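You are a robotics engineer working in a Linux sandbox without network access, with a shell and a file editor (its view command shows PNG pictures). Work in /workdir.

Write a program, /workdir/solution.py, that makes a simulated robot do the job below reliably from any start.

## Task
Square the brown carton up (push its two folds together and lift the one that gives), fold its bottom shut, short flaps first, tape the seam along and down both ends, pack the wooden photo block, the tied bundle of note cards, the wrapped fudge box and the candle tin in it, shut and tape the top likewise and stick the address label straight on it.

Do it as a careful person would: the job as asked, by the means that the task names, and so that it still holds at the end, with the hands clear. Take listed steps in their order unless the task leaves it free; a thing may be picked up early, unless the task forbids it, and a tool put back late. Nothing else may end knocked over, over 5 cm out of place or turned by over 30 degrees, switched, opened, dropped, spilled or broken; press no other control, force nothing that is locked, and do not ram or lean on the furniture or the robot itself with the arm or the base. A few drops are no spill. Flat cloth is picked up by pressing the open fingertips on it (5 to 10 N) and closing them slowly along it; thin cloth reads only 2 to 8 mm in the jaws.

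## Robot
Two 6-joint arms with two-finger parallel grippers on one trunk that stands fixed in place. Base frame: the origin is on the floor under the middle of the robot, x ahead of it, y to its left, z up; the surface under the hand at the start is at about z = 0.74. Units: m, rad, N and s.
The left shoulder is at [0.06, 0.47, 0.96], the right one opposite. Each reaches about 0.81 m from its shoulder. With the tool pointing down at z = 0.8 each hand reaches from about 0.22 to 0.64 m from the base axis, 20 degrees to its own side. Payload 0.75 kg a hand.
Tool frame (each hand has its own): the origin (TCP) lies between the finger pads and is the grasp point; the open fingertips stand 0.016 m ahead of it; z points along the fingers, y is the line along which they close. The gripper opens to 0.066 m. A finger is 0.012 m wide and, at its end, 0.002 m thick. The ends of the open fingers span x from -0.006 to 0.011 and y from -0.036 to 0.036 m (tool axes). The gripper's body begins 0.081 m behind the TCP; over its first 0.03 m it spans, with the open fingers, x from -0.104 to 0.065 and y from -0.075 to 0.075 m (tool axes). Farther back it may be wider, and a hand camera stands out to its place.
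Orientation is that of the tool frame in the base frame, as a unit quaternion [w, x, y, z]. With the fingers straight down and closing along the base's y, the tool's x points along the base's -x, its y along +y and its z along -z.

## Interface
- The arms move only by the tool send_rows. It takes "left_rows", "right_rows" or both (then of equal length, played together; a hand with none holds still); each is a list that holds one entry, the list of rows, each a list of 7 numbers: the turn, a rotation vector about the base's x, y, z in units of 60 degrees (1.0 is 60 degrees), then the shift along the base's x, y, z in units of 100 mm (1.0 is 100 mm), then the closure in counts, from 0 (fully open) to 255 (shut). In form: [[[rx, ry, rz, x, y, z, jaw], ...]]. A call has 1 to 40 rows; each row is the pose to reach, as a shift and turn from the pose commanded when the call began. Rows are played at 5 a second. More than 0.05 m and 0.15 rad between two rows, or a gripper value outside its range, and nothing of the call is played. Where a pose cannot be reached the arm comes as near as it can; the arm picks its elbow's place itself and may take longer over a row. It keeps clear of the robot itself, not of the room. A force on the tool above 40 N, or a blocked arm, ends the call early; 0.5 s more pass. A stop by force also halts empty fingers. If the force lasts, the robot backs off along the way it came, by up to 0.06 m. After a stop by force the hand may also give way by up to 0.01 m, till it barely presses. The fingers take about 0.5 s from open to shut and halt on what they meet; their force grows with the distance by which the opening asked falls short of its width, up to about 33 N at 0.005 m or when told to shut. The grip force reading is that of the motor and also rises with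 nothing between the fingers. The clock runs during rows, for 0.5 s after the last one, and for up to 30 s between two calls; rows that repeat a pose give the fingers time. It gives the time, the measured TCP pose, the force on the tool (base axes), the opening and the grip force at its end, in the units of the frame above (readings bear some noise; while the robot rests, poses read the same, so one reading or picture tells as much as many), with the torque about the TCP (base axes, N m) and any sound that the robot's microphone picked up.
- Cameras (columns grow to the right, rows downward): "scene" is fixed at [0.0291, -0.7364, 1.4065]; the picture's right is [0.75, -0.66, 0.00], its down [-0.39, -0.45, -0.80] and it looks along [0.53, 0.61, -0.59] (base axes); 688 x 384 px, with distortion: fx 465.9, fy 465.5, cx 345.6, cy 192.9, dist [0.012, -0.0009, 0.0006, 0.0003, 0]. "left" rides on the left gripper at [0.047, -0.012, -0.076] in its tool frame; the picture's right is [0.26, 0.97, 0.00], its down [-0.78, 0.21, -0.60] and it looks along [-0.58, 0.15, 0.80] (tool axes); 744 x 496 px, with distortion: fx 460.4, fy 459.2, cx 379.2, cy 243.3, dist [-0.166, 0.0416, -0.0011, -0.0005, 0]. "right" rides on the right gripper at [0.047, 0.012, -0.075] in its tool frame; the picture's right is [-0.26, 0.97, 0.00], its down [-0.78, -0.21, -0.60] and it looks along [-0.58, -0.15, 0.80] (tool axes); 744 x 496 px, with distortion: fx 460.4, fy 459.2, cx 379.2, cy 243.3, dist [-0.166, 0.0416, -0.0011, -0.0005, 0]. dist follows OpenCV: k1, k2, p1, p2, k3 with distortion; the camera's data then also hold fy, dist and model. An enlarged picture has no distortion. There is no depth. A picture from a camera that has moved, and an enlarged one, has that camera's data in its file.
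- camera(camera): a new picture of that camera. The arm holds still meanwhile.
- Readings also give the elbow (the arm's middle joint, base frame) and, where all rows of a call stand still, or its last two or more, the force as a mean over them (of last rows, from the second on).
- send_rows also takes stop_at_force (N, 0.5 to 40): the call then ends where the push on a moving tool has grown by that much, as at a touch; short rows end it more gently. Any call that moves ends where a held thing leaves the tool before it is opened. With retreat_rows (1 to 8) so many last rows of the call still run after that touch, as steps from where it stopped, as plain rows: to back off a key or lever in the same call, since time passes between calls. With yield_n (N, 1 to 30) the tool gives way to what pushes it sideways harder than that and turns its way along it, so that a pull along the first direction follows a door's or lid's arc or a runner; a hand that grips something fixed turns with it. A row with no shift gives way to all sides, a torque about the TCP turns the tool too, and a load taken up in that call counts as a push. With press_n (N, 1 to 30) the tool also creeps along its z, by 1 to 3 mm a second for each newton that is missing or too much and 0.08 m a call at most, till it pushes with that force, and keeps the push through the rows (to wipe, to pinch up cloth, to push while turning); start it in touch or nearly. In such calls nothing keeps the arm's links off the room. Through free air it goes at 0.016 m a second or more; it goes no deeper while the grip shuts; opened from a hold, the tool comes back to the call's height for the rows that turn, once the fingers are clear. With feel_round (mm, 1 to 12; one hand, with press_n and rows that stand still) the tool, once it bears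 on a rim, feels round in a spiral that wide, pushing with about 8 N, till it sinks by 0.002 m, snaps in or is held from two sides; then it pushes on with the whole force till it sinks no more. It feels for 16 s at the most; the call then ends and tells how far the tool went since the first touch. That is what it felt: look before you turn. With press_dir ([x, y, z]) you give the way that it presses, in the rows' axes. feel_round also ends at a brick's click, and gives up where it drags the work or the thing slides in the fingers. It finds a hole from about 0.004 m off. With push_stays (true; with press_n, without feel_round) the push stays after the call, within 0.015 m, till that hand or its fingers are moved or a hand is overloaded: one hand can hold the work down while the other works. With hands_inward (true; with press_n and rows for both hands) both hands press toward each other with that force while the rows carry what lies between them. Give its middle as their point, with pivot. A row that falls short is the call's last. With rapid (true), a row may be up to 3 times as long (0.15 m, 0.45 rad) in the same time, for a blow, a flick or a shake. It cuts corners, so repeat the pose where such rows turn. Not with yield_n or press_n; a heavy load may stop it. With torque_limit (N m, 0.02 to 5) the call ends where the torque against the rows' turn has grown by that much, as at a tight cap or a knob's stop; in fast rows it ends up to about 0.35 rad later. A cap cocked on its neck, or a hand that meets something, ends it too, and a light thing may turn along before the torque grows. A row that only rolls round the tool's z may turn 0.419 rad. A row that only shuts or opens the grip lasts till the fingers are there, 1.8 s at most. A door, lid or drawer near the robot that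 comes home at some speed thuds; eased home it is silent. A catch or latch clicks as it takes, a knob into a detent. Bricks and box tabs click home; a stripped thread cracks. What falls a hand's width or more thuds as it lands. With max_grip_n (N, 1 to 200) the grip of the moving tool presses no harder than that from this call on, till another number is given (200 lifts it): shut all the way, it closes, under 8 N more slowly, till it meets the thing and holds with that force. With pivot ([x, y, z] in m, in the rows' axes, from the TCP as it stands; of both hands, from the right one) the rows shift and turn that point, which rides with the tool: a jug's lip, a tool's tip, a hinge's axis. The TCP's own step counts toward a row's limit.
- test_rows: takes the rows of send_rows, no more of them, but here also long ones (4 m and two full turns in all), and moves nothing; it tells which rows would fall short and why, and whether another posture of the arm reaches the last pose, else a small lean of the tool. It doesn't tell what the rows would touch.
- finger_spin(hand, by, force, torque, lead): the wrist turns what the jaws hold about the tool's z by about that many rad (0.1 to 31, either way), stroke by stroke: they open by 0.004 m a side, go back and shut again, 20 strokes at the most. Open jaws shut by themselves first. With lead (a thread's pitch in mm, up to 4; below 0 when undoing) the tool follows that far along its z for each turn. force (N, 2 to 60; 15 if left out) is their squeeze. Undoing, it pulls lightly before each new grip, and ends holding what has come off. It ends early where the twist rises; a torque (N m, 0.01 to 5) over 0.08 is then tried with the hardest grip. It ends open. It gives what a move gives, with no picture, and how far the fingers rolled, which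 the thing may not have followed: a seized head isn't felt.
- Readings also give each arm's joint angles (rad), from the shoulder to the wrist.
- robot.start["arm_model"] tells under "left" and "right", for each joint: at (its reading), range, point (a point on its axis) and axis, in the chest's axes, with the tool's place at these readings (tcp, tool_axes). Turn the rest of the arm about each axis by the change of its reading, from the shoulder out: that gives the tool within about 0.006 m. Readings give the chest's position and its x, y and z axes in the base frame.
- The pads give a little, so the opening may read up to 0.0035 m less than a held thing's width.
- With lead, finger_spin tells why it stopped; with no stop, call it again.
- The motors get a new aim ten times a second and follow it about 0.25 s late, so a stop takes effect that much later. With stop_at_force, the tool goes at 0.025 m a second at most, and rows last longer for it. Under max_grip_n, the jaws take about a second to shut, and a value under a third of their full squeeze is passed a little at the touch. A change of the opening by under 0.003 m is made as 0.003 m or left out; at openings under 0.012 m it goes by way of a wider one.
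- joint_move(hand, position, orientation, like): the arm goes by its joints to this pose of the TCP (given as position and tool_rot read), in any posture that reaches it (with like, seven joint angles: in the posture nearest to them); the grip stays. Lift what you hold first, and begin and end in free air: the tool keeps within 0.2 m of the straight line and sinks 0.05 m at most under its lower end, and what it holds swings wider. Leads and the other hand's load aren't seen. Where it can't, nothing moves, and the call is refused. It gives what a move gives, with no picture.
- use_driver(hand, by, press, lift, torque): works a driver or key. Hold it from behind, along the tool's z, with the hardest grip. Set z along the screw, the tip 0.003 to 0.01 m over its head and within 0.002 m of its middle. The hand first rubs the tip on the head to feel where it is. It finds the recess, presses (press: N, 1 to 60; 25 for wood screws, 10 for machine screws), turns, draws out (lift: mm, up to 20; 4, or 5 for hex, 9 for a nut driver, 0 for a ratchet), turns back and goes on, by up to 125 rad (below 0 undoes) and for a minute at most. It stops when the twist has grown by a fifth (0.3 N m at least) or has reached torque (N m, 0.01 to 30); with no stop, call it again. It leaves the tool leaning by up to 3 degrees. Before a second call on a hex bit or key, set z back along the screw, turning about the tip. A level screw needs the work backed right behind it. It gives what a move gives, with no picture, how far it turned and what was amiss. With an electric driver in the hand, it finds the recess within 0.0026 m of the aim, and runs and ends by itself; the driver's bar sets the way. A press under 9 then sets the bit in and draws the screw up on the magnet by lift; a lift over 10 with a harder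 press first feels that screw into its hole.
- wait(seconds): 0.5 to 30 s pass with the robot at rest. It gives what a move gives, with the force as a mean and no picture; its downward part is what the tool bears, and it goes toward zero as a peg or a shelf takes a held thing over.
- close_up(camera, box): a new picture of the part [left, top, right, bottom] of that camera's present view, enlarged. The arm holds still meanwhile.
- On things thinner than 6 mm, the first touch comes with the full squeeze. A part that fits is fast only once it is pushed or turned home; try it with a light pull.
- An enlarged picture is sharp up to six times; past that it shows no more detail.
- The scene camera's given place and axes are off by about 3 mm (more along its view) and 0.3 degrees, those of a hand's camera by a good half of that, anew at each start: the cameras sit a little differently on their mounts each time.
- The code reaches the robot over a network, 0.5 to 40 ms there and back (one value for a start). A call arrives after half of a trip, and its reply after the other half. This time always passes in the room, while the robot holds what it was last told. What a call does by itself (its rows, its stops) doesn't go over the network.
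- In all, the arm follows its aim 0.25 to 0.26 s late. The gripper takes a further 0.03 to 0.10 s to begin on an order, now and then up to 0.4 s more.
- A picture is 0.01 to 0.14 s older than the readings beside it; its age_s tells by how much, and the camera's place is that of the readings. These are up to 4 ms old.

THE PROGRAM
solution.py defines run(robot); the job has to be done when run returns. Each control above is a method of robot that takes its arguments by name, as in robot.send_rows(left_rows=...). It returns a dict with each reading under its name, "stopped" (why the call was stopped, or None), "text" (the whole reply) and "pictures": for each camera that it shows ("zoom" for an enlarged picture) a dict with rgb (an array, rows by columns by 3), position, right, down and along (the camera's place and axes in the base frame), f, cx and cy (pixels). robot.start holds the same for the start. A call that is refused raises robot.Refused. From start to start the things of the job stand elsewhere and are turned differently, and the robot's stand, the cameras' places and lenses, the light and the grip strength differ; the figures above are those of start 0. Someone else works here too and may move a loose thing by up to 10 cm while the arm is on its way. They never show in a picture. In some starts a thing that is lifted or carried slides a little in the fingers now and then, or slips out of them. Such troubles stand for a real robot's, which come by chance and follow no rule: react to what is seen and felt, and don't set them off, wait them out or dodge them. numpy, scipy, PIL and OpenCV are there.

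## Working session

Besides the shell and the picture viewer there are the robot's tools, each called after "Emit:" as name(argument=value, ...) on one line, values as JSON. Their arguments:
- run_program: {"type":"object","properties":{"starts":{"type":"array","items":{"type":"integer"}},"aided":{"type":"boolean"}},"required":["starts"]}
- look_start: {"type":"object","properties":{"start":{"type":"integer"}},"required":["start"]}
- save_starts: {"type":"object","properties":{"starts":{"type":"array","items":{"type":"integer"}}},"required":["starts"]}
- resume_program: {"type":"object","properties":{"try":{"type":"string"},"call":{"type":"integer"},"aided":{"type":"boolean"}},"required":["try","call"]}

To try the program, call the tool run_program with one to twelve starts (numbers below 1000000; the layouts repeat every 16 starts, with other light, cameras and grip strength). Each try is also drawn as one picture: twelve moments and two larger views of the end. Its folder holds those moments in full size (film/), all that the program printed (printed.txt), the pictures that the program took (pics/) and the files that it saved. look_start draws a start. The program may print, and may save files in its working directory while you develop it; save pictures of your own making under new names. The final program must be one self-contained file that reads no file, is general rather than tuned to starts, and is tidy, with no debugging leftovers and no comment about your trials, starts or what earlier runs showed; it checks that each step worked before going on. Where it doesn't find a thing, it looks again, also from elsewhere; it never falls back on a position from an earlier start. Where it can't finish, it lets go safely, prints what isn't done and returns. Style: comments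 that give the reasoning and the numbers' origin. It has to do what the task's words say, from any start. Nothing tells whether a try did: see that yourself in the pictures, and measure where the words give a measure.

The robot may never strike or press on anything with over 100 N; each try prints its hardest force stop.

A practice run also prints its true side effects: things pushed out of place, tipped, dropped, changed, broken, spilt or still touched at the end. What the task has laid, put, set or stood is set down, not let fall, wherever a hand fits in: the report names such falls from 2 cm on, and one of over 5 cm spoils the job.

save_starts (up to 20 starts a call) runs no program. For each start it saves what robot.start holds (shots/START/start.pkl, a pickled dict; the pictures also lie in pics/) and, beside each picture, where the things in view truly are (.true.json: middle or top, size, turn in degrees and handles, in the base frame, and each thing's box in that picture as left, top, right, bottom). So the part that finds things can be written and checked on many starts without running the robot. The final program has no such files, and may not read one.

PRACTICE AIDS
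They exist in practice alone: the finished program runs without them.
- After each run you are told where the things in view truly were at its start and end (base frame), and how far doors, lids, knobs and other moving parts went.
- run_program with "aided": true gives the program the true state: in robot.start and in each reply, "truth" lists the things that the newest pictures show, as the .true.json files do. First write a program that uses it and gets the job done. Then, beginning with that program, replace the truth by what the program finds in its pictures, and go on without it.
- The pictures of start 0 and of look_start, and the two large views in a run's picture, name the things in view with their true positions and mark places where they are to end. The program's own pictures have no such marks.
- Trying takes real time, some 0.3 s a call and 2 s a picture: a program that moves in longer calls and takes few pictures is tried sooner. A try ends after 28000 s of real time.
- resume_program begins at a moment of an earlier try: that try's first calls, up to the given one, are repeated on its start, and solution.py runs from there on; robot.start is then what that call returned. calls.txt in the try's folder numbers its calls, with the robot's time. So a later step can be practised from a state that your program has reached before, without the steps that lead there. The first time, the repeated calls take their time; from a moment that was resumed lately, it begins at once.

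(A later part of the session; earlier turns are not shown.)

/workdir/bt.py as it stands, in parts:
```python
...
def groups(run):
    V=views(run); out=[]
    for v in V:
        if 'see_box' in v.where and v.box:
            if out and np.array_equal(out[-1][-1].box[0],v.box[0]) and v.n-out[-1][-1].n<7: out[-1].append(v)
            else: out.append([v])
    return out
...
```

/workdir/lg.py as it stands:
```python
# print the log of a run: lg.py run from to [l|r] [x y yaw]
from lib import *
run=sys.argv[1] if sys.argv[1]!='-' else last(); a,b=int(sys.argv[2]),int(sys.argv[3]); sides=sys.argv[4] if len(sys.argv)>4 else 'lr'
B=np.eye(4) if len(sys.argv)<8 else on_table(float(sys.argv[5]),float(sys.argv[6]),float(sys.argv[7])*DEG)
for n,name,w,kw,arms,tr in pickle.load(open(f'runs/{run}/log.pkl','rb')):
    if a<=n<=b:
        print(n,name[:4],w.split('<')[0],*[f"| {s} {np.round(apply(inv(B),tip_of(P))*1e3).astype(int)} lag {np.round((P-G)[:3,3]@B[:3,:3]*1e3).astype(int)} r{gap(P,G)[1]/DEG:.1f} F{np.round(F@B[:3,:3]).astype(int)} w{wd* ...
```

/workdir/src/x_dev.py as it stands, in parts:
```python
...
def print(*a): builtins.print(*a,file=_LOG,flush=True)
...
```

```bash
cd /workdir && python3 lg.py 100_start63 104 150 l | cut -c1-200; cat tr.py; python3 tr.py 100_start63 100 150 | cut -c1-250 | tail -30
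```

```text
104 send settle | l [401 171 788] lag [ 0  0 -2] r0.4 F[ 4 -5 -1] w62
105 send pick_up | l [400 172 760] lag [-1  0  0] r0.3 F[ 0 -1  2] w62
106 send pick_up | l [400 172 759] lag [-1  1 -1] r0.3 F[ 0 -1  5] w50
107 send pick_up | l [400 173 787] lag [-1  1 -3] r0.4 F[ 0  0 -4] w50
108 send move_ware | l [402 172 825] lag [ 1  1 -5] r0.4 F[-1  0 -3] w50
109 send move_ware | l [446 312 828] lag [ 0  0 -2] r0.3 F[ 4 -3 -3] w50
110 send move_ware | l [446 313 789] lag [ 0  1 -1] r0.3 F[2 0 1] w50
111 send put_down | l [447 312 781] lag [ 1  0 -1] r0.3 F[2 0 1] w50
112 send settle | l [444 313 779] lag [-2  1 -3] r0.4 F[ 4 -1 -3] w50
113 send put_down | l [443 314 768] lag [-3  2 -3] r0.4 F[1 0 1] w50
114 send settle | l [443 314 767] lag [-3  2 -4] r0.4 F[-4  2  1] w50
115 send put_down | l [445 313 759] lag [-1  1 -1] r0.1 F[ 0 -1  3] w50
116 send release | l [445 313 758] lag [-1  1 -2] r0.2 F[-1  0  2] w58
117 send put_down | l [445 314 792] lag [-1  2 -3] r0.3 F[-1  0 -2] w58
118 send pick_up | l [285  75 849] lag [-2  0 -3] r0.6 F[-2  3 -1] w58
119 send pick_up | l [286  74 850] lag [-1  0 -2] r0.5 F[-2  3 -1] w66
120 came pick_up | l [286  74 850] lag [-1  0 -2] r0.5 F[-2  3 -1] w66
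121 send pick_up | l [332  69 782] lag [0 2 0] r0.4 F[-3  5  2] w66
122 send settle | l [334  67 782] lag [2 0 0] r0.4 F[-3  6  1] w66
123 send settle | l [332  67 781] lag [ 0  0 -1] r0.3 F[-4  5  0] w66
124 send pick_up | l [332  66 753] lag [ 1 -1  1] r0.2 F[ 0 -1  2] w66
125 send pick_up | l [332  68 751] lag [ 0  1 -1] r0.4 F[-1  2  3] w53
126 send pick_up | l [332  66 781] lag [ 0 -1 -1] r0.6 F[ 0  0 -4] w53
127 send move_ware | l [324 310 781] lag [-2 -2 -1] r0.3 F[ 3 -2 -3] w53
128 send put_down | l [323 311 771] lag [-3 -1 -3] r0.1 F[ 0 -2  1] w53
129 send settle | l [324 313 771] lag [-2  1 -3] r0.4 F[-1  0 -4] w53
130 send put_down | l [326 312 762] lag [ 0  0 -1] r0.1 F[ 0 -1  1] w53
131 send settle | l [325 313 761] lag [-1  1 -2] r0.3 F[ 2 -1 -2] w53
132 send put_down | l [325 313 751] lag [-1  1 -1] r0.5 F[ 0 -1  2] w53
133 send release | l [324 314 749] lag [-2  2 -3] r0.8 F[ 0 -1  1] w62
134 send put_down | l [327 313 786] lag [ 2  1 -1] r0.7 F[-1  0 -3] w62
135 send pick_up | l [327 313 795] lag [ 1  1 -2] r0.6 F[-1  0 -3] w62
136 send pick_up | l [503  86 849] lag [-2 -2  1] r0.5 F[-9  7 -1] w62
137 send pick_up | l [504  85 850] lag [-2 -2  2] r0.5 F[-9  8  0] w66
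138 came pick_up | l [504  85 850] lag [-2 -2  2] r0.5 F[-9  8  0] w66
139 send pick_up | l [467  61 778] lag [-1 -1  0] r0.6 F[ 2 -2  2] w66
140 send pick_up | l [466  63 746] lag [-2  0 -2] r0.8 F[-2  4  2] w66
141 send pick_up | l [467  63 746] lag [-2  0 -2] r0.8 F[-3  3  2] w52
142 send pick_up | l [467  62 772] lag [-1  0 -6] r1.0 F[ 0  0 -5] w52
143 send move_ware | l [468  60 845] lag [ 0 -3 -3] r0.5 F[-1  1 -3] w52
144 send move_ware | l [529 311 846] lag [-1 -1 -2] r0.3 F[ 7 -3 -1] w52
145 send move_ware | l [527 312 780] lag [-3  1  2] r0.7 F[0 1 5] w52
146 send put_down | l [529 313 778] lag [-1  1  8] r0.8 F[-6  2 14] w52
147 send put_down | l [528 312 797] lag [-2  0 -3] r0.9 F[-1  1 -3] w52
148 send empty_hands | l [527 310 864] lag [-1 -2 -2] r0.5 F[ 1  0 -3] w52
149 send empty_hands | l [466  62 849] lag [-2 -1  1] r0.2 F[-7  7 -1] w52
150 send empty_hands | l [467  61 780] lag [-1 -1  2] r0.1 F[ 1 -1  0] w52
# truth of named carton parts per call: tr.py run from to
from lib import *
run=sys.argv[1]; a,b=int(sys.argv[2]),int(sys.argv[3]); names=sys.argv[4:] or ['brown carton','brown carton back wall']
for n,name,w,kw,arms,tr in pickle.load(open(f'runs/{run}/log.pkl','rb')):
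    T={t['name']:t for t in tr or []}
    if a<=n<=b and T:
        print(n,w.split('<')[0][:10],*[f"| {k[13:] or k} {np.round(np.array(T[k].get('centre',T[k].get('top')))*1e3).astype(int)} {T[k].get('yaw','')} {T[k].get('now','')}" for k in names if k in T])
121 pick_up | brown carton [ 412 -117  742] -108.0  | back wall [ 368 -249  751]  178.0
122 settle | brown carton [ 412 -117  742] -108.0  | back wall [ 368 -249  751]  178.0
123 settle | brown carton [ 412 -117  742] -108.0  | back wall [ 368 -249  751]  178.0
124 pick_up | brown carton [ 412 -117  742] -108.0  | back wall [ 368 -249  751]  178.0
125 pick_up | brown carton [ 412 -117  742] -108.0  | back wall [ 368 -249  751]  178.0
126 pick_up | brown carton [ 412 -117  742] -108.0  | back wall [ 368 -249  751]  178.0
127 move_ware | brown carton [ 412 -117  742] -108.0 
128 put_down | brown carton [ 412 -117  742] -108.0 
129 settle | brown carton [ 412 -117  742] -108.0 
130 put_down | brown carton [ 412 -117  742] -108.0 
131 settle | brown carton [ 412 -117  742] -108.0 
132 put_down | brown carton [ 412 -117  742] -108.0 
133 release | brown carton [ 412 -117  742] -108.0 
134 put_down | brown carton [ 412 -117  742] -108.0 
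135 pick_up | brown carton [ 412 -117  742] -108.0 
136 pick_up | brown carton [ 412 -117  742] -108.0  | back wall [ 368 -249  751]  178.0
137 pick_up | brown carton [ 412 -117  742] -108.0  | back wall [ 368 -249  751]  178.0
138 pick_up | brown carton [ 412 -117  742] -108.0  | back wall [ 368 -249  751]  178.0
139 pick_up | brown carton [ 412 -117  742] -108.0  | back wall [ 368 -249  751]  178.0
140 pick_up | brown carton [ 412 -117  742] -108.0  | back wall [ 368 -249  751]  178.0
141 pick_up | brown carton [ 412 -117  742] -108.0  | back wall [ 368 -249  751]  178.0
142 pick_up | brown carton [ 412 -117  742] -108.0  | back wall [ 368 -249  751]  178.0
143 move_ware | brown carton [ 412 -117  742] -108.0  | back wall [ 368 -249  751]  178.0
144 move_ware | brown carton [ 412 -117  742] -108.0 
145 move_ware | brown carton [ 412 -117  742] -108.0 
146 put_down | brown carton [ 412 -117  742] -108.0 
147 put_down | brown carton [ 412 -117  742] -108.0 
148 empty_hand | brown carton [ 412 -117  742] -108.0 
149 empty_hand | brown carton [ 412 -117  742] -108.0  | back wall [ 368 -249  751]  178.0
150 empty_hand | brown carton [ 412 -117  742] -108.0  | back wall [ 368 -249  751]  178.0
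```

```bash
cd /workdir && python3 tr.py 100_start63 100 150 'wrapped fudge box' 'candle tin' 'wooden photo block' | cut -c1-250 | awk 'NF>2' | awk '{k=$0; sub(/^[0-9]+ [a-z_]+ /,"",k); if(k!=p) print; p=k}'
```

```text
100 pick_up |  box [403 172 757] 76.0  | candle tin [489 232 757] 77.0  | block [334  68 752] -99.0 
106 pick_up |  box [404 174 757] 76.0  | candle tin [489 232 757] 77.0  | block [334  68 752] -99.0 
107 pick_up |  box [404 174 785] 76.0  | candle tin [489 232 757] 77.0  | block [334  68 752] -99.0 
108 move_ware |  box [406 174 823] 76.0  | candle tin [489 232 757] 77.0  | block [334  68 752] -99.0 
109 move_ware |  box [451 314 826] 90.0  | candle tin [489 232 757] 77.0  | block [334  68 752] -99.0 
110 move_ware |  box [451 314 787] 90.0  | candle tin [489 232 757] 77.0  | block [334  68 752] -99.0 
111 put_down |  box [451 314 778] 90.0  | candle tin [489 232 757] 77.0  | block [334  68 752] -99.0 
112 settle |  box [449 315 776] 90.0  | candle tin [489 232 757] 77.0  | block [334  68 752] -99.0 
113 put_down |  box [447 315 766] 90.0  | candle tin [489 232 757] 77.0  | block [334  68 752] -99.0 
114 settle |  box [447 315 765] 90.0  | candle tin [489 232 757] 77.0  | block [334  68 752] -99.0 
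115 put_down |  box [450 314 757] 90.0  | candle tin [489 232 757] 77.0  | block [334  68 752] -99.0 
125 pick_up |  box [450 314 757] 90.0  | candle tin [489 232 757] 77.0  | block [333  69 752] -99.0 
126 pick_up |  box [450 314 757] 90.0  | candle tin [489 232 757] 77.0  | block [334  68 782] -100.0 
127 move_ware |  box [450 314 757] 90.0  | candle tin [489 232 757] 77.0  | block [327 312 782] -90.0 
128 put_down |  box [450 314 757] 90.0  | candle tin [489 232 757] 77.0  | block [326 313 772] -90.0 
129 settle |  box [450 314 757] 90.0  | candle tin [489 232 757] 77.0  | block [326 315 772] -90.0 
130 put_down |  box [450 314 757] 90.0  | candle tin [489 232 757] 77.0  | block [329 314 762] -90.0 
131 settle |  box [450 314 757] 90.0  | candle tin [489 232 757] 77.0  | block [327 314 762] -90.0 
132 put_down |  box [450 314 757] 90.0  | candle tin [489 232 757] 77.0  | block [328 315 752] -89.0 
136 pick_up |  box [510 295 757] 90.0  | candle tin [489 232 757] 77.0  | block [328 315 752] -89.0 
```

```bash
cd /workdir && cat > ws.py <<'E'
import re,glob,sys,collections,numpy as np
rows=collections.defaultdict(list)
for f in sorted(glob.glob('runs/*/out.txt')):
    if int(f[5:8])<int(sys.argv[1]): continue
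    for l in open(f):
        m=re.match(r'\[(\d+)\]\s+(saw|NOT) (photo block|note cards|fudge box|candle tin) \[.*?\] sup ([\d.]+) col ([-\d.]+) err \[\s*([-\d.]+)\s+([-\d.]+)\s*\] ([-\d.]+) @(.*)',l)
        if m:
            n,s,name,sup,col,ex,ey,a,w=m.groups(); good=np.hypot(float(ex),float(ey))<9 and (abs(float(a))<6 or name=='candle tin')
            rows[name,good].append((float(sup),float(col),f[5:16],n,s,ex,ey,a,w.split('<')[1]))
for k in sorted(rows):
    r=sorted(rows[k],reverse=not k[1]); print(k,len(r))
    for x in r[:9]: print('    ',*x)
E
python3 ws.py 60
```

```text
('candle tin', np.False_) 7
     0.89 0.87 100_start55 555 saw 9.6 -4.2 -54.0 pick_up
     0.89 0.87 090_start39 750 saw 9.5 -3.4 -53.0 pick_up
     0.84 0.88 100_start55 55 saw 9.7 -1.3 -54.0 find_things
     0.81 0.9 090_start39 55 saw 9.8 -3.7 -54.0 find_things
     0.33 0.0 100_start48 109 NOT 62.8 -141. 68.0 confirm
     0.07 0.0 090_start39 743 NOT 51.4 46.2 -53.0 pick_up
     0.06 0.0 100_start48 109 NOT 28.6 -91.9 68.0 pick_up
('candle tin', True) 71
     0.57 0.48 100_start48 112 saw -2.8 -4.8 68.0 seek
     0.68 0.92 090_start34 55 saw -6.3 5.5 -71.0 find_things
     0.7 0.87 100_start49 625 saw 5.2 -2.4 -45.0 pick_up
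     0.7 0.91 100_start53 55 saw 2.3 -1.8 88.0 find_things
     0.7 0.92 090_start46 55 saw 0.5 -1.2 83.0 find_things
     0.71 0.92 090_start37 55 saw 3.4 -4.7 88.0 find_things
     0.71 0.94 100_start58 55 saw -2.7 2.6 26.0 find_things
     0.72 0.92 100_start51 55 saw -2.3 2.2 -16.0 find_things
     0.73 0.87 065_start11 55 saw -0.1 6.9 -70.0 find_things
('fudge box', np.False_) 8
     0.91 0.87 100_start55 513 saw 9. -1.3 -0.6 pick_up
     0.91 0.87 090_start39 702 saw 9.7 -2.4 -1.3 pick_up
     0.91 0.86 100_start55 124 saw 8.8 -3. -0.4 seek
     0.91 0.86 100_start55 109 saw 8.2 -4. -1.1 seek
     0.91 0.8 100_start55 112 saw 8.6 -2.7 -1.3 pick_up
     0.42 0.62 065_start11 92 NOT -16.2 -1.7 -3.3 confirm
     0.23 -0.09 090_start45 554 NOT -60.2 34.2 0.4 pick_up
     0.13 0.0 065_start11 92 NOT -49.9 -91.3 0.8 pick_up
('fudge box', True) 88
     0.79 0.9 100_start58 55 saw -3.5 5.6 0.5 find_things
     0.82 0.88 090_start44 55 saw 1.7 2.6 1.2 find_things
     0.83 0.9 090_start43 55 saw -0.6 2.4 -1.0 find_things
     0.85 0.77 100_start60 581 saw 2.5 0.7 0.6 pick_up
     0.85 0.9 100_start49 55 saw 1.9 -1.9 -0.2 find_things
     0.85 0.91 090_start34 55 saw -4.7 2.3 0.7 find_things
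     0.85 0.91 090_start45 55 saw -2. -2.2 -0.5 find_things
     0.86 0.46 100_start48 541 saw 1.6 -0.1 0.3 pick_up
     0.86 0.86 090_start40 522 saw 3.2 0.6 0.6 pick_up
('note cards', np.False_) 9
     0.96 0.95 100_start55 55 saw 8.8 -4.1 -0.9 find_things
     0.94 0.93 090_start39 55 saw 8.8 -4.3 -0.8 find_things
     0.9 0.86 090_start39 81 saw 8.8 -4. -0.9 pick_up
     0.9 0.85 100_start55 82 saw 8.3 -3.6 -1.0 pick_up
     0.9 0.85 090_start39 646 saw 9.4 -4.2 -0.7 pick_up
     0.9 0.83 100_start55 461 saw 8.2 -4.1 -0.7 pick_up
     0.68 0.61 100_start50 97 saw -11.5 7.2 0.3 confirm
     0.48 0.24 100_start60 131 NOT -5.3 27.8 -88.7 confirm
     0.2 0.0 100_start50 97 NOT -71.8 15.7 2.4 pick_up
('note cards', True) 97
     0.72 0.89 090_start45 55 saw -2.4 -2.3 -1.0 find_things
     0.74 0.81 100_start58 55 saw -1.9 5.5 -0.9 find_things
     0.79 0.94 090_start43 55 saw -0.8 2. -0.3 find_things
     0.81 0.85 090_start34 55 saw -2.6 2.8 1.2 find_things
     0.84 0.84 100_start55 481 saw 5.6 -2.8 -0.4 pick_up
     0.85 0.86 100_start60 528 saw 1.4 0.2 0.9 pick_up
     0.86 0.84 090_start39 667 saw 6.1 -3.8 -0.1 pick_up
     0.86 0.85 090_start46 110 saw -1. 0.5 -0.2 seek
     0.86 0.88 100_start49 55 saw 2.8 -2.8 -0.7 find_things
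('photo block', np.False_) 12
     0.9 0.58 100_start55 413 saw 8.9 -2.8 -1.2 pick_up
     0.9 0.57 090_start39 594 saw 9.6 -3.6 -1.4 pick_up
     0.87 0.49 065_start9/ 55 saw 8.7 3.4 0.3 find_things
     0.72 0.15 065_start9/ 129 saw 8.7 3.1 0.4 pick_up
     0.59 0.44 100_start62 145 saw 12.9 -0.2 -89.8 pick_up
     0.59 0.3 100_start62 55 saw 13.5 1.6 89.5 find_things
     0.58 0.49 100_start62 131 saw 12.8 -0.4 -89.5 pick_up
     0.58 0.46 100_start62 139 saw 13. -0.3 -89.6 pick_up
     0.57 0.5 100_start62 153 saw 13. -0.9 89.9 pick_up
('photo block', True) 85
     0.69 0.34 100_start60 474 saw -0.3 3.4 0.6 pick_up
     0.7 0.37 090_start45 431 saw -7.2 -1.8 -0.5 pick_up
     0.72 0.41 090_start36 578 saw 3.3 -5.4 -0.5 pick_up
     0.72 0.53 090_start35 116 saw 3. 4.4 2.2 pick_up
     0.73 0.62 090_start43 431 saw 1.1 3. 0.2 pick_up
     0.77 0.59 090_start35 55 saw 2.4 3.9 4.1 find_things
     0.78 0.19 090_start38 465 saw -6.6 2.1 0.4 pick_up
     0.86 0.38 100_start53 55 saw 2.2 -1.3 -0.4 find_things
     0.87 0.36 100_start51 365 saw 0.7 0.9 -0.1 pick_up
```

```bash
cd /workdir && cat runs/100_start51/out.txt | cut -c1-250 | sed -n 9,110p
```

```text
== mark 1 call 55 t 140
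   touch_table done, cpu 1
== mark 2 call 82 t 189
    {'flat': [0.372, -0.28, -90.0, -75.0], 'work': [0.375, -0.08, -50.0], 'turn': [0.375, -0.1, -90.0], 'pack': [0.39, -0.27, -50.0]} 0.24200000000000005 0.15200000000000008
   plan_spots done, cpu 12
== mark 3 call 82 t 189
[84]   saw candle tin [0.424 0.081 0.   ] sup 0.90 col 0.87 err [ 0.4 -0.7] -16.0 @confirm<pick_up<move_ware
[87]   left holds candle tin w=0.0511
[99]   saw fudge box [  0.324   0.067 -83.479] sup 0.91 col 0.73 err [-0.3  0.3] 0.5 @confirm<pick_up<move_ware
[104]   left holds fudge box w=0.0497
[116] spy  [  0.288  -0.248 -85.   ] lw=2
   clear_table done, cpu 5
== mark 4 call 116 t 246
[120]   saw photo block [  0.359  -0.029 -14.893] sup 0.90 col 0.52 err [-0.5 -0.6] 0.1 @confirm<pick_up<move_ware
[125]   right holds photo block w=0.0536
[137]   saw flat carton [  0.335  -0.318 -84.398] sup 0.55 col 0.61 @confirm<see_flat<drag_flat
[140] ! ['stopped in row 1 (right hand): the force on the tool passed its limit at 40 N (the readings are from after the stop); the commanded pose is now the measured one'] @ shove<drag_flat
[140] RETRY: a move ended early: stopped in row 1 (right hand): the force on the tool passed its limit at 40 N (the readings are from after the stop); the commanded pose is now the measured one
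[145]   saw flat carton [  0.337  -0.317 -84.182] sup 0.53 col 0.59 @confirm<see_flat<drag_flat
[147] ! ['stopped in row 4 (right hand): the force on the tool passed its limit at 40 N (the readings are from after the stop); the commanded pose is now the measured one'] @ drag_flat<open_carton
[147] RETRY: a move ended early: stopped in row 4 (right hand): the force on the tool passed its limit at 40 N (the readings are from after the stop); the commanded pose is now the measured one
[152]   saw flat carton [  0.337  -0.316 -84.35 ] sup 0.54 col 0.60 @confirm<see_flat<drag_flat
[155] ! ['stopped in row 2 (right hand): the force on the tool passed its limit at 42 N (the readings are from after the stop); the commanded pose is now the measured one'] @ shove<drag_flat
[155] RETRY: a move ended early: stopped in row 2 (right hand): the force on the tool passed its limit at 42 N (the readings are from after the stop); the commanded pose is now the measured one
[159]   saw flat carton [  0.343  -0.312 -84.538] sup 0.53 col 0.61 @confirm<see_flat<drag_flat
[162] RETRY: a move ended early: stopped in row 2 (right hand): the force on the tool passed its limit at 40 N (the readings are from after the stop); the commanded pose is now the measured one
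[167]   saw flat carton [  0.348  -0.309 -84.931] sup 0.54 col 0.60 @confirm<see_flat<drag_flat
[174]   saw flat carton [  0.382  -0.279 -91.371] sup 0.52 col 0.80 @confirm<see_flat<drag_flat
[211]   saw box [ 0.37 -0.26] [-111.   95.   -1.   -1.    1.   -2.] sup 0.87 err [2.7 6.9] 0.6 | lw=95 @find<see_box<open_carton
[212] spy  [   0.367   -0.267 -112.   ] lw=95
   square_up done, cpu 7
== mark 5 call 212 t 423
[217]   saw note cards [  0.473  -0.04  -48.173] sup 0.89 col 0.79 err [-1.8 -1. ] -0.2 @confirm<pick_up<move_ware
[221]   right holds note cards w=0.0514
[244]   saw box [ 0.377 -0.083] [-49.  89.  -0.  -2.   1.  -1.] sup 0.82 err [ 1.9 -2.5] -0.0 | lw=88 @find<see_box<pull_box
[245] spy  [  0.375  -0.081 -49.   ] lw=88
   bring_to_work done, cpu 5
== mark 6 call 245 t 498
[261]   saw box [ 0.375 -0.083] [-49.  88.  88.  91.   1.  -1.] sup 0.86 err [ 2.2 -3. ] 0.1 | lb=88 lw=88 rb=89 @find<see_box<fold_short_flaps
[280]   saw box [ 0.373 -0.083] [-48.  88.  88.  90.  53.  53.] sup 0.89 err [ 2.3 -2.1] 0.3 | bb=52 fb=52 lb=88 lw=88 rb=89 @find<see_box<fold_long_flaps
[281] spy  [  0.371  -0.081 -48.   ] bb=52 fb=52 lb=88 lw=88 rb=89
   shut_flaps done, cpu 9
== mark 7 call 281 t 636
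[285]   saw tape gun [ 0.654 -0.749 -0.227] sup 0.92 col 2.47 err [-2.9 -2.3] -0.2 @confirm<take_gun<tape_once
[292]   right holds tape gun w=0.0231
[300]   saw box [ 0.374 -0.083] [-48.  88.  87.  91.  53.  53.] sup 0.92 err [ 3.1 -2.1] 0.4 | bb=52 fb=52 lb=88 lw=88 rb=89 @find<see_box<lay_tape
[306]   gun roller off [-0.9 -3.9 -4.9] w=0.0217
[313] ! ['heard: rip'] @ roll_tape<lay_tape
[335] ! ['heard: snap'] @ roll_tape<lay_tape
[355]   saw box [ 0.377 -0.088] [-47.  88.  90.  90.  90.  90.] sup 0.80 err [ 2.3 -1.8] 0.2 | bb=90 fb=90 lb=90 lw=88 rb=90 @find<see_box<check_tape
[361] spy  [  0.375  -0.086 -47.   ] bb=90 fb=90 lb=90 lw=88 rb=90
   tape_seam done, cpu 14
== mark 8 call 361 t 864
[365]   saw photo block [ 0.285  0.047 -0.098] sup 0.87 col 0.36 err [0.7 0.9] -0.1 @confirm<pick_up<move_ware
[370]   left holds photo block w=0.0536
[397]   saw box [ 0.374 -0.103] [-88.  88.  90.  90.  90.  90.] sup 0.88 err [ 0.6 -2. ] 0.3 | bb=90 fb=90 lb=90 lw=88 rb=90 @find<see_box<slide_box
[402]   saw photo block [ 0.344  0.109 90.198] sup 0.90 col 0.58 err [1.4 0.4] 0.2 @confirm<pick_up<move_ware
[405]   left holds photo block w=0.0536
[438]   saw box [ 0.374 -0.101] [-89.  92.  -2.  -1.   0.  -1.] sup 0.81 err [ 0.4 -2.1] -0.0 | bb=90 fb=90 lb=90 lw=88 rb=90 @find<see_box<turn_over
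[439] spy  [  0.374  -0.099 -89.   ] bb=90 fb=90 lb=90 lw=88 rb=90
   turn_over done, cpu 12
== mark 9 call 439 t 1042
[452]   saw box [ 0.38  -0.078] [-52.  92.  -0.  -2.  -1.  -0.] sup 0.81 err [ 2.3 -2. ] -0.3 | bb=90 fb=90 lb=90 lw=88 rb=90 @find<see_box<pull_box
[467]   saw box [ 0.376 -0.079] [-55.  92.  -0.  -2. -64. -58.] sup 0.90 err [ 2.3 -2. ] -0.3 | bb=90 bt=-62 fb=90 ft=-58 lb=90 lw=88 rb=90 @find<see_box<spread_long_flaps
[480]   saw box [ 0.393 -0.269] [-52.  92.  -0.  -1. -64. -58.] sup 0.86 err [ 2.2 -2.3] -0.2 | bb=90 bt=-62 fb=90 ft=-58 lb=90 lw=88 rb=90 @find<see_box<pull_box
[481] spy  [  0.391  -0.267 -52.   ] bb=90 bt=-62 fb=90 ft=-58 lb=90 lw=88 rb=90
   open_up done, cpu 10
== mark 10 call 481 t 1175
[485]   saw box [ 0.393 -0.269] [-52.  92.  -0.  -1. -64. -58.] sup 0.87 err [ 2.4 -2.4] -0.2 | bb=90 bt=-62 fb=90 ft=-58 lb=90 lw=88 rb=90 @find<see_box<pack
[488]   saw photo block [ 0.499  0.037 -0.345] sup 0.88 col 0.56 err [0.8 1.3] -0.3 @confirm<pick_up<move_ware
[491]   left holds photo block w=0.0536
[504]   saw photo block [ 0.305 -0.049  0.426] sup 0.90 col 0.52 err [-0.8 -0. ] 0.4 @confirm<pick_up<pack
[507]   right holds photo block w=0.0536
[537]   saw box [ 0.389 -0.263] [-52.  92.  -0.   0. -64. -59.] sup 0.85 err [ 2.8 -1.9] 0.5 | bb=90 bt=-62 fb=90 ft=-58 lb=90 lw=88 rb=90 @find<see_box<pack
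[541]   saw note cards [ 0.546 -0.241 -0.229] sup 0.90 col 0.69 err [ 0.3 -2.1] -0.2 @confirm<pick_up<move_ware
[546]   right holds note cards w=0.0528
[561]   saw note cards [ 0.331  0.014 45.443] sup 0.90 col 0.86 err [-0.3 -0.3] 0.4 @confirm<pick_up<pack
[564]   right holds note cards w=0.0514
[580]   saw box [ 0.397 -0.253] [-45.  92.  -1.  -3. -86. -57.] sup 0.77 err [ 2.8 -2.6] -0.3 | bb=90 bt=-62 fb=90 ft=-58 lb=90 lw=88 rb=90 rt=24 @find<see_box<pack
[584]   saw fudge box [ 0.584  0.109 89.533] sup 0.90 col 0.75 err [0.4 1.2] 0.5 @confirm<pick_up<move_ware
[589]   left holds fudge box w=0.0497
[605]   saw fudge box [ 0.307 -0.037 90.436] sup 0.87 col 0.74 err [-1.  -0.6] 0.4 @confirm<pick_up<pack
[610]   right holds fudge box w=0.0497
[628]   NOT box [ 0.398 -0.249] [-45.  88.  -6.  -0. -83. -57.] sup 0.54 err [-14.8  15.7] 0.3 | bb=90 bt=-62 fb=90 ft=-58 lb=90 lw=88 rb=90 rt=32 @find<see_box<pack
[631]   saw box [ 0.416 -0.267] [-45.  92.  -2.  -5. -83. -57.] sup 0.73 err [ 3.3 -2.1] 0.3 | bb=90 bt=-62 fb=90 ft=-58 lb=90 lw=88 rb=90 rt=32 @find<see_box<pack
[634]   saw candle tin [0.5   0.109 0.   ] sup 0.88 col 0.87 err [ 0.2 -0.8] -16.0 @confirm<pick_up<move_ware
[639]   left holds candle tin w=0.0511
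[653]   saw candle tin [ 0.308 -0.048 90.   ] sup 0.89 col 0.87 err [-0.9  0.2] -13.0 @confirm<pick_up<pack
[656]   right holds candle tin w=0.0508
[670] spy  [  0.429  -0.281 -43.   ] bb=90 bt=-62 fb=90 ft=-58 lb=90 lw=88 rb=90 rt=40
   pack_all done, cpu 52
== mark 11 call 670 t 1566
[682]   NOT box [ 0.422 -0.273] [-43.  99.   2.  -1. -82. -57.] sup 0.55 err [-3.1  2.9] 0.5 | bb=90 bt=-62 fb=90 ft=-58 lb=90 lw=88 rb=90 rt=40 @find<see_box<pull_box
[685]   saw box [ 0.428 -0.278] [-44.  92.  -2.  -4. -81. -57.] sup 0.72 err [ 2.9 -2.3] 0.4 | bb=90 bt=-62 fb=90 ft=-58 lb=90 lw=88 rb=90 rt=40 @find<see_box<pull_box
[685] RETRY: the box doesn't follow the fingers
[697]   saw box [ 0.428 -0.278] [-44.  92.  -1.  -8. -81. -58.] sup 0.76 err [ 2.6 -2.2] 0.5 | bb=90 bt=-62 fb=90 ft=-58 lb=90 lw=88 rb=90 rt=40 @find<see_box<pull_box
[697] RETRY: the box doesn't follow the fingers
[709]   saw box [ 0.427 -0.278] [-43.  92.  -1.  -8. -81. -57.] sup 0.75 err [ 2.2 -2. ] 0.6 | bb=90 bt=-62 fb=90 ft=-58 lb=90 lw=88 rb=90 rt=40 @find<see_box<pull_box
[709] RETRY: the box doesn't follow the fingers
[721]   saw box [ 0.428 -0.278] [-44.  92.  -2.  -7. -82. -57.] sup 0.78 err [ 2.6 -2. ] 0.5 | bb=90 bt=-62 fb=90 ft=-58 lb=90 lw=88 rb=90 rt=40 @find<see_box<pull_box
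[721] FAILED Failed("the box doesn't follow the fingers") ['bring_to_work:2658', 'attempt:1463', 'pull_box:1931']
```

```bash
cd /workdir && cat src/j_carton.py
```

```text
PUSH_LINE = -0.02  # the folds are pushed here, a little toward the bottom flaps, so that the hands end high enough
HOOK = vec(0, -OPEN / 2, TIP)  # the open right hand works with this fingertip


def at_left_fold(x, z):
    return hand_at((x, PUSH_LINE, z), -30, 0, -X)


def at_right_fold(x, z):
    """The lean lifts the other finger 19 mm, clear of the carton."""
    return hand_at((x, PUSH_LINE, z), 17, 0, -X) @ pose((0, OPEN / 2, 0))


def diagonal(corner):
    """The distance between the two folds when the walls meet at this angle (degrees)."""
    return math.sqrt(0.2 ** 2 + 0.14 ** 2 + 2 * 0.2 * 0.14 * math.cos(corner * DEG))


def by_the_folds(stance, extra=0.005, hook=OPEN / 2):
    """Both tool poses that hold the open carton between the fingertips, by its two folds.

    A stance is: the corner's angle; the middle's x, y, z; the diagonal's yaw and slope; the roll about it; how far
    each hand leans off it within the carton's section; how far both lean along the folds. Angles are in degrees.
    """
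    corner, x, y, z, *angles = stance
    yaw, slope, roll, lean_left, lean_right, rise = np.multiply(angles, DEG)
    M = pose((x, y, z), rot_z(yaw) @ rot_y(-slope) @ rot_x(-roll))
    half = (diagonal(corner) + extra) / 2
    left, right = (M @ at_tip(side * half * X, rot_y(-side * lean) @ rot_z(-side * rise) @ aim(-side * X, side * Z))
                   for side, lean in ((-1, lean_left), (1, lean_right)))
    return left, right @ pose((0, hook, 0))


OVERBENT = 133  # held at this angle, the corners spring back to a little over square


def standing(corner, x, y, yaw, height=0.0):
    """The stance with the carton standing on its top flaps, or that much higher."""
    return vec(corner, x, y, TABLE + 0.118 - PUSH_LINE + height, yaw, 0, 90, 0, 0, 8)


def standing_up(spot):
    """The stances from just off the table to upright above it.

    Only its own spring keeps the carton between the fingertips. That fades while the creases rest, so they are bent
    on all the way. It stays just over the table, where it can't roll, until the hands are end-on to its folds.
    """
    x, y, yaw = spot[0], spot[1] + 0.02, spot[3] / DEG
    return [vec(62, x, y, TABLE + 0.092, -90, 0, 0, 50, 45, 0), vec(76, x, y, TABLE + 0.108, -90, 0, 0, 14, 14, 0),
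            vec(80, x, y, TABLE + 0.195, -90, 0, 20, 8, 8, 0), standing(86, x, y, -90, 0.057), standing(92, x, y, yaw, 0.04)]


def box_in_stance(stance):
    box = Box((0, 0, 0), RIM_BOTTOM_UP)
    box.corner = stance[0] * DEG
    box.place = vec(stance[1], stance[2], stance[4] * DEG - box.to_fold)
    return box


def squaring_sweep(bench, spot):
    F, stances = on_table(*spot[:3]), standing_up(spot)
    stances += [standing(corner, *stances[-1][[1, 2, 4]]) for corner in (OVERBENT, 65)]
    pairs = [(F @ at_left_fold(-0.184, 0), F @ at_right_fold(0.184, 0)),
             (F @ at_left_fold(-0.17, 0), F @ at_right_fold(0.11, 0.115))]
    pairs += [by_the_folds(a + (b - a) * s) for a, b in zip(stances, stances[1:]) for s in (0, 0.5, 1)]
    hands = [hand for left, right in pairs for hand in (Hand(bench.left, left), Hand(bench.right, right, OPEN))]
    return Sweep(hands, put(bench.flat.parts, F) + bench.solids(map(box_in_stance, stances[-2:])))


def choose_flat_spot(bench):
    """x, y and yaw of the flat carton, and the yaw of its diagonal once it stands."""
    options = [(2 * abs(x - bench.front - 0.13) + (y + 0.3) + abs(turn) / 200 + abs(yaw + 75) / 300, (x, y, (turn - 90) * DEG, yaw * DEG))
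               for x in bench.front + vec(0.11, 0.13, 0.15, 0.17) for y in np.arange(-0.3, -0.04, 0.02)
               for turn in (-10, 0, 10) for yaw in (-85, -75, -65)]
    return choose(options, lambda spot: squaring_sweep(bench, spot).merit(bench.fixtures()), "squaring the carton")


def see_flat(bench):
    middle = bench.flat.T[:3, 3]
    bench.confirm(bench.flat, bench.view([bench.right], bench.flat, middle, vec(-0.25, -0.1, 1), 0.38))


def drag_flat(bench):
    """Press the open fingertips on the flat carton and draw it to where both hands get at its folds."""
    flat, arm, place = bench.flat, bench.right, bench.spots["flat"][:3]
    if not is_at(flat, place):
        holds = [(lean / 100, [Hand(arm, hand_at((0, 0, 0.006), 0, -lean, closing), OPEN)])
                 for lean in (0, 10, 20) for closing in (X, -X)]
        (hand,), stations = plan_shove(bench, flat, place, holds)
        bench.park(bench.left)
        see_flat(bench)
        bench.travel(arm, shifted(flat.T @ hand.T, 0.04 * Z), jaw=OPEN)
        arm.push = -10 * Z
        bench.go(arm, flat.T @ hand.T, step=0.01)
        shove(bench, flat, [hand], stations)
        arm.push = np.zeros(3)
        bench.shift(arm, 0.05 * Z)
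    see_flat(bench)
    if not is_at(flat, place, 1.5):
        raise Failed("the flat carton doesn't follow the fingers")


def lift_fold(bench):
    """Push the folds together. The right one gives: it is led up along its arc till the walls stand at 55 degrees."""
    left, right, F = bench.left, bench.right, bench.flat.T
    bench.travel(left, F @ at_left_fold(-0.182, 0.06), jaw=SHUT)
    bench.travel(right, F @ at_right_fold(0.182, 0.06), jaw=OPEN)
    bench.both(F @ at_left_fold(-0.182, 0.001), F @ at_right_fold(0.182, 0.005), step=0.01)
    # Only a push on the upper of the two layers lifts the fold, so the height is felt right here.
    bench.feel(right, -Z)
    level = apply(right.pose, HOOK)[2] - TABLE + 0.0078
    bench.go(right, F @ at_right_fold(0.182, level + 0.008), step=0.008)
    bench.go(right, F @ at_right_fold(0.182, level), step=0.008)
    bench.settle(right, within=0.0005)
    bench.both(F @ at_left_fold(-0.172, 0.001), F @ at_right_fold(0.168, level), step=0.004)
    right.push_at = HOOK
    left.push, right.push = F[:3, :3] @ vec(22, 0, -2), F[:3, :3] @ vec(-22, 0, 0)
    bench.both(left.goal, right.goal)
    crease = apply(inv(F), left.tip)[0] + 0.2015  # between the long wall, which stays down, and the one that rises
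    for start, end, force in ((2, 10, 22), (10, 20, 14), (20, 35, 8), (35, 55, 3)):
        middle = (start + end) / 2 * DEG
        right.push = -force * F[:3, :3] @ vec(math.cos(middle), 0, math.sin(middle))
        left.push = F[:3, :3] @ vec(force * math.cos(middle), 0, -2)
        arc = [F @ at_right_fold(crease + 0.138 * math.cos(a), CARD + 0.138 * math.sin(a))
               for a in np.linspace(start, end, (end - start) // 3 + 1)[1:] * DEG]
        bench.play({left: [left.goal], right: arc})
    left.push = right.push = np.zeros(3)


def change_stance(bench, a, b, hands, steps=14):
    """hands(stance) gives both tool poses."""
    pairs = [hands(a + (b - a) * s) for s in np.linspace(0, 1, steps + 1)[1:]]
    bench.play(dict(zip(bench.arms, zip(*pairs))))


def overbend(bench, stance, hands, clear):
    """Squeeze the standing carton along its diagonal, let the creases yield, and go back to the angle `clear`."""
    bent = np.r_[OVERBENT, stance[1:]]
    change_stance(bench, stance, bent, hands)
    bench.call("wait", seconds=6)
    change_stance(bench, bent, np.r_[clear, stance[1:]], hands)
    bench.both(*(shifted(arm.goal, 0.15 * Z) for arm in bench.arms))


def open_carton(bench):
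    """Open the carton, stand it bottom up and bend its corners."""
    left, right, spot = bench.left, bench.right, bench.spots["flat"]
    make_room(bench, squaring_sweep(bench, spot))
    bench.attempt(drag_flat)
    lift_fold(bench)
    a, b = left.tip, apply(right.pose, HOOK)
    way = unit(b - a)
    hands = functools.partial(by_the_folds, extra=np.linalg.norm(b - a) - diagonal(55))
    slope = math.asin(way[2]) / DEG
    stances = [vec(55, *(a + b) / 2, math.atan2(way[1], way[0]) / DEG, slope, 0, 60 + slope, 73 - slope, 0)]
    stances += standing_up(spot)
    for a, b in zip(stances, stances[1:]):
        change_stance(bench, a, b, hands)
    # The carton may have slid down between the fingertips, so the hands sink only until it stands.
    stance, free = stances[-1], left.lag[2] + right.lag[2]
    for _ in range(5):
        stance = stance + np.r_[2, 0, 0, -0.008, np.zeros(6)]
        bench.both(*hands(stance))
        if left.lag[2] + right.lag[2] - free > 0.011:
            break
    overbend(bench, stance, hands, 65)
    right.push_at = vec(0, 0, TIP)
    lying, bench.flat.place, bench.box = bench.flat.place, None, box_in_stance(np.r_[92, stance[1:]])
    try:
        bench.see_box(0.04)
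    except Failed:
        bench.flat.place, bench.box = lying, None
        raise


def astride(stance):
    """Both hands end-on to the folds, with a fingertip 0.01 m to either side. A sharper edge goes deeper between them."""
    return by_the_folds(stance, -2 * np.interp(stance[0], (45, 90, OVERBENT), (0.016, 0.005, -0.0015)), 0)


def true_up(bench):
    """Bend the corners again unless they stand a little over square; they creep back by some 3 degrees more."""
    box = bench.box
    if box.corner < 91 * DEG:
        stance = standing(box.corner / DEG, *box.place[:2], (box.place[2] + box.to_fold) / DEG)
        outside = [T @ pose(-0.025 * Z) for T in astride(stance)]
        for arm, T in zip(bench.arms, outside):
            bench.travel(arm, shifted(T, 0.05 * Z), jaw=0.02)
        bench.both(*outside)
        bench.settle(*bench.arms)
        bench.both(*astride(stance), step=0.008)
        overbend(bench, stance, astride, 55)
        bench.box = box_in_stance(np.r_[92, stance[1:]])
        bench.see_box()
        if bench.box.corner < 89.5 * DEG:
            raise Failed("the carton springs back out of square")


def square_up(bench):
    bench.attempt(open_carton, tries=2)
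    bench.attempt(true_up)


def pull_box(bench, place):
    """Pinch the right short flap, which stands up, and slide the box to a place."""
    box, arm = bench.box, bench.right
    if not is_at(box, place):
        holds = [(abs(lean - 10) / 100, [Hand(arm, hand_at((LONG, 0, box.rim + 0.036), 0, -lean, closing), 0.04)])
                 for lean in (0, 10, 20) for closing in (X, -X)]
        (hand,), stations = plan_shove(bench, box, place, holds)
        bench.park(bench.left)
        bench.travel(arm, shifted(box.T @ hand.T, 0.06 * Z), jaw=0.04)
        bench.go(arm, box.T @ hand.T, step=0.015)
        bench.grip(arm, SHUT, max_grip_n=200)
        if 0.0007 < arm.width < 0.007:
            shove(bench, box, [hand], stations)
        bench.grip(arm, 0.03)
        bench.shift(arm, 0.06 * Z)
        bench.see_box()
    if not is_at(box, place):
        raise Failed("the box doesn't follow the fingers")


# The flaps' angles, and the pushes that their creases take there at 0.05 m out.
SHORT_FOLD = [(0, 6), (16, 8), (33, 8), (50, 9), (67, 9), (84, 8), (98, 7), (110, 6), (122, 6), (134, 6), (145, 6), (155, 6)]
LONG_FOLD = [(-55, 5), (-45, 5), (-33, 6), (-20, 6), (-5, 6), (10, 6), (25, 8), (40, 9), (55, 10), (68, 9), (80, 8), (90, 6)]
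SPREADING = [(0, -5), (-13, -7), (-26, -7), (-39, -7), (-52, -7), (-65, -7), (-78, -7), (-90, -6), (-98, -6), (-105, -5)]


def beside_flap(crease, rim, angle, out, off):
    """How far from the box's middle and how high a point lies that is `out` along a flap and `off` outside it."""
    a = angle * DEG
    return crease - out * math.sin(a) + off * math.cos(a), rim + out * math.cos(a) + off * math.sin(a)


def on_short_flap(rim, side, angle):
    """The hands stand upright in the end, with just room for both; the camera is kept off the long flap."""
    x, z = beside_flap(0.098, rim - 0.004, angle, np.interp(angle, (45, 90, 140), (0.056, 0.042, 0.04)), 0.006)
    return hand_at((side * x, 0.015, z), side * np.interp(angle, (0, 90, 130, 150), (40, 30, 16, 8)), -6, -X)


def on_long_flap(rim, side, angle):
    """The left hand has the far flap. A flap that is spread wide is taken by its edge, with the finger's flank."""
    y, z = beside_flap(0.069, rim, angle, np.interp(angle, (-70, -25), (0.062, 0.055)), np.interp(angle, (-70, -25), (0.018, 0.006)))
    return hand_at((side * np.interp(angle, (50, 90), (0, 0.008)), -side * y, z), side * 35, -side * 33, side * Y)


def in_long_flap(rim, side, angle):
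    y, z = beside_flap(0.069, rim, angle, 0.052, -0.006)
    return hand_at((0, -side * y, z), side * np.interp(angle, (-90, 0), (10, 24)), side * np.interp(angle, (-90, 0), (-10, 0)), -side * Y)


OFF_FLAP = pose(-0.07 * Z)  # the hands come and go along their own axes, which lean away from the flaps


def flap_sweep(bench, box, on_flap, angles):
    """The hands come at the first of the angles."""
    hands = [Hand(arm, box.T @ on_flap(box.rim, side, a)) for a in angles for arm, side in zip(bench.arms, (-1, 1))]
    return Sweep(hands + [hand._replace(T=hand.T @ OFF_FLAP) for hand in hands[:2]], box.solids + [FOOT.moved(box.T)])


def turn_flaps(bench, on_flap, outward, start, stages, back):
    """Both hands turn two facing flaps at once, so that the box stays put, and hold them till the creases yield.

    `outward` points to the right hand's flap; the stages are (angle, push) pairs, a row each. They are played in one
    quick go: an open box that is squeezed end to end for some seconds creeps out of square and slips away.
    """
    B, rim, sides = bench.box.T, bench.box.rim, dict(zip(bench.arms, (-1, 1)))

    def arc(stages):
        paths = {arm: [arm.goal] for arm in sides}
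        for (arm, side), (a, _) in itertools.product(sides.items(), stages):
            T = B @ on_flap(rim, side, a)
            paths[arm].append(T if arm.ease(T) > 0 else paths[arm][-1])  # at the end of its reach a hand stays
        paths = {arm: path[1:] for arm, path in paths.items()}
        pushes = {arm: [-push * B[:3, :3] @ (side * outward * math.cos(a * DEG) + Z * math.sin(a * DEG))
                        for a, push in stages] for arm, side in sides.items()}
        bench.play(paths, pushes=pushes)

    for arm, side in sides.items():
        bench.travel(arm, B @ on_flap(rim, side, start) @ OFF_FLAP, jaw=SHUT)
    bench.both(*(B @ on_flap(rim, side, start) for side in sides.values()), step=0.015)
    # Up to where the flaps stand there is nothing to push yet.
    arc([(a, push * np.clip(abs(a - start) / 30 - 0.4, 0, 1)) for a, push in stages if (a - start) * push > 0])
    bench.call("wait", seconds=6)
    arc([(a, 0) for a in np.linspace(stages[-1][0], back, 11)[1:]])
    bench.both(*(arm.goal @ OFF_FLAP for arm in sides))


def fold_short_flaps(bench):
    """A crease keeps about 0.6 of the angle at which it was held, so the flaps are pushed well into the box."""
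    box = bench.box
    turn_flaps(bench, on_short_flap, X, box.flaps[:2].min() / DEG - 16, SHORT_FOLD, 60)
    box.flaps[:2] = 89 * DEG
    bench.see_box(loose=(0, 1))
    if box.flaps[:2].min() < 84 * DEG:
        raise Failed("the short flaps spring back")


def fold_long_flaps(bench):
    """These can't go past flat, so they come back to about 50 degrees: far enough to be pressed shut from above."""
    box = bench.box
    turn_flaps(bench, on_long_flap, -Y, box.flaps[2:].min() / DEG - 15, LONG_FOLD, 30)
    box.flaps[2:] = 50 * DEG
    bench.see_box(loose=(2, 3))
    if box.flaps[2:].min() < 38 * DEG:
        raise Failed("the long flaps spring back")


def spread_long_flaps(bench):
    """The hand's camera and bracket need the room when it reaches to the box's floor."""
    box = bench.box
    pull_box(bench, bench.spots["work"])
    turn_flaps(bench, in_long_flap, -Y, box.flaps[2:].max() / DEG + 12, SPREADING, -30)
    box.flaps[2:] = -60 * DEG
    bench.see_box(loose=(2, 3))
    if box.flaps[2:].max() > -42 * DEG:
        raise Failed("the long flaps don't stay open")


def clamp(bench, hands, out, push):
    """Close in on the box from opposite sides, the right hand from the direction `out`. All is in the box's axes."""
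    B = bench.box.T
    for hand, side in zip(hands, (-1, 1)):
        bench.travel(hand.arm, B @ shifted(hand.T, 0.018 * side * out + 0.05 * Z), jaw=hand.width)
    for off, step in ((0.018, 0.02), (0.004, 0.007)):
        bench.both(*(B @ shifted(hand.T, off * side * out) for hand, side in zip(hands, (-1, 1))), step=step)
    bench.left.push, bench.right.push = push * B[:3, :3] @ out, -push * B[:3, :3] @ out
    bench.both(*(B @ hand.T for hand in hands), step=0.002)


def unclamp(bench):
    out = unit(bench.left.push)
    bench.left.push = bench.right.push = np.zeros(3)
    for d, step in ((0.002 * out, 0.002), (0.016 * out, 0.008)):
        bench.both(shifted(bench.left.goal, -d), shifted(bench.right.goal, d), step=step)
    bench.both(*(shifted(arm.goal, 0.06 * Z) for arm in bench.arms))


def at_corner(box, out, tilt, camera):
    """An open hand that straddles an upright edge of the shut box from the direction `out`, a fingertip on either wall."""
    between = np.sign(out) * (vec(LONG, WIDE, 0) + CARD / 2 - OPEN / 2 * np.abs(out[[1, 0, 2]]))
    way = -out * math.cos(tilt * DEG) - Z * math.sin(tilt * DEG)
    return at_tip(between + 0.005 * out + (box.top - 0.024) * Z, aim(way, camera * cross(Z, out)))


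def corner_holds(bench, box):
    """Pairs (cost, hands) that cage the box by opposite corners, for a finger's back finds no grip on card."""
    return [(abs(60 - tilt) / 100 + (45 - abs(angle)) / 100,
             [Hand(arm, at_corner(box, side * heading(angle * DEG), tilt, camera), OPEN)
              for arm, side, camera in zip(bench.arms, (-1, 1), cameras)])
            for angle in (-45, -30, 30, 45) for tilt in (50, 60, 72) for cameras in itertools.product((-1, 1), repeat=2)]


def slide_box(bench, place):
    """Slide the shut box between both hands."""
    box = bench.box
    for _ in range(4):
        if is_at(box, place):
            return
        hands, stations = plan_stage(bench, box, place, corner_holds(bench, box))
        clamp(bench, hands, -unit(hands[1].T[:3, 2] * (X + Y)), 3)
        shove(bench, box, hands, stations)
        unclamp(bench)
        bench.see_box()
    if not is_at(box, place):
        raise Failed("the box doesn't follow the hands")


def caging_merit(bench, box):
    return max(Sweep(hand._replace(T=box.T @ hand.T) for hand in hands).merit(bench.fixtures())
               for _, hands in corner_holds(bench, box))


# Turning over: the hands' height, the roll about the line between them, and their tilt, which keeps the brackets
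# and then the cameras off the table. The box's corners swing 0.127 m from that line.
TURNING = [(0.105, 0, 8), (0.145, 0, 5), (0.145, 90, 0), (0.145, 180, -5), (0.08, 180, -8), (0.064, 180, -8)]


def turning_hands(place, height, roll, tilt):
    """Both hands with the fingertips end-on against the end walls."""
    M = on_table(*place, height) @ pose(R=rot_x(roll * DEG))
    return [M @ at_tip(side * (LONG + CARD / 2) * X, aim(-vec(side * math.cos(tilt * DEG), 0, math.sin(tilt * DEG)), side * Y))
            for side in (-1, 1)]


def turning_sweep(bench, place):
    B, hands = on_table(*place), []
    for stage in TURNING + [(0.145, 45, 3), (0.145, 135, -3)]:
        for arm, side, T in zip(bench.arms, (-1, 1), turning_hands(place, *stage)):
            hands += [Hand(arm, shifted(T, off * side * B[:3, 0]), OPEN) for off in (0, 0.02)]
    return Sweep(hands, [block(-LONG, LONG, -WIDE - 0.015, WIDE + 0.015, 0, 0.06).moved(B),
                         block(-LONG, LONG, -0.127, 0.127, 0.06, 0.23).moved(B)])


def turn_over(bench):
    """Take the box between both hands by its end walls, roll it half a turn and set it on its taped bottom."""
    bench.attempt(slide_box, bench.spots["turn"])
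    box = bench.box
    make_room(bench, turning_sweep(bench, box.place))
    # One hand shut and one open make three points, which all bear however the hands are skewed.
    holds = [inv(box.T) @ T for T in turning_hands(box.place, *TURNING[0])]
    clamp(bench, list(map(Hand, bench.arms, holds, (SHUT, OPEN))), X, 11)
    for a, b in zip(TURNING, TURNING[1:]):
        stages = np.linspace(a, b, 15 if a[1] != b[1] else 7)[1:]
        bench.play(dict(zip(bench.arms, zip(*(turning_hands(box.place, *stage) for stage in stages)))))
    bench.box = Box(box.place, RIM_UPRIGHT)
    unclamp(bench)
    bench.see_box(loose=range(4))
```

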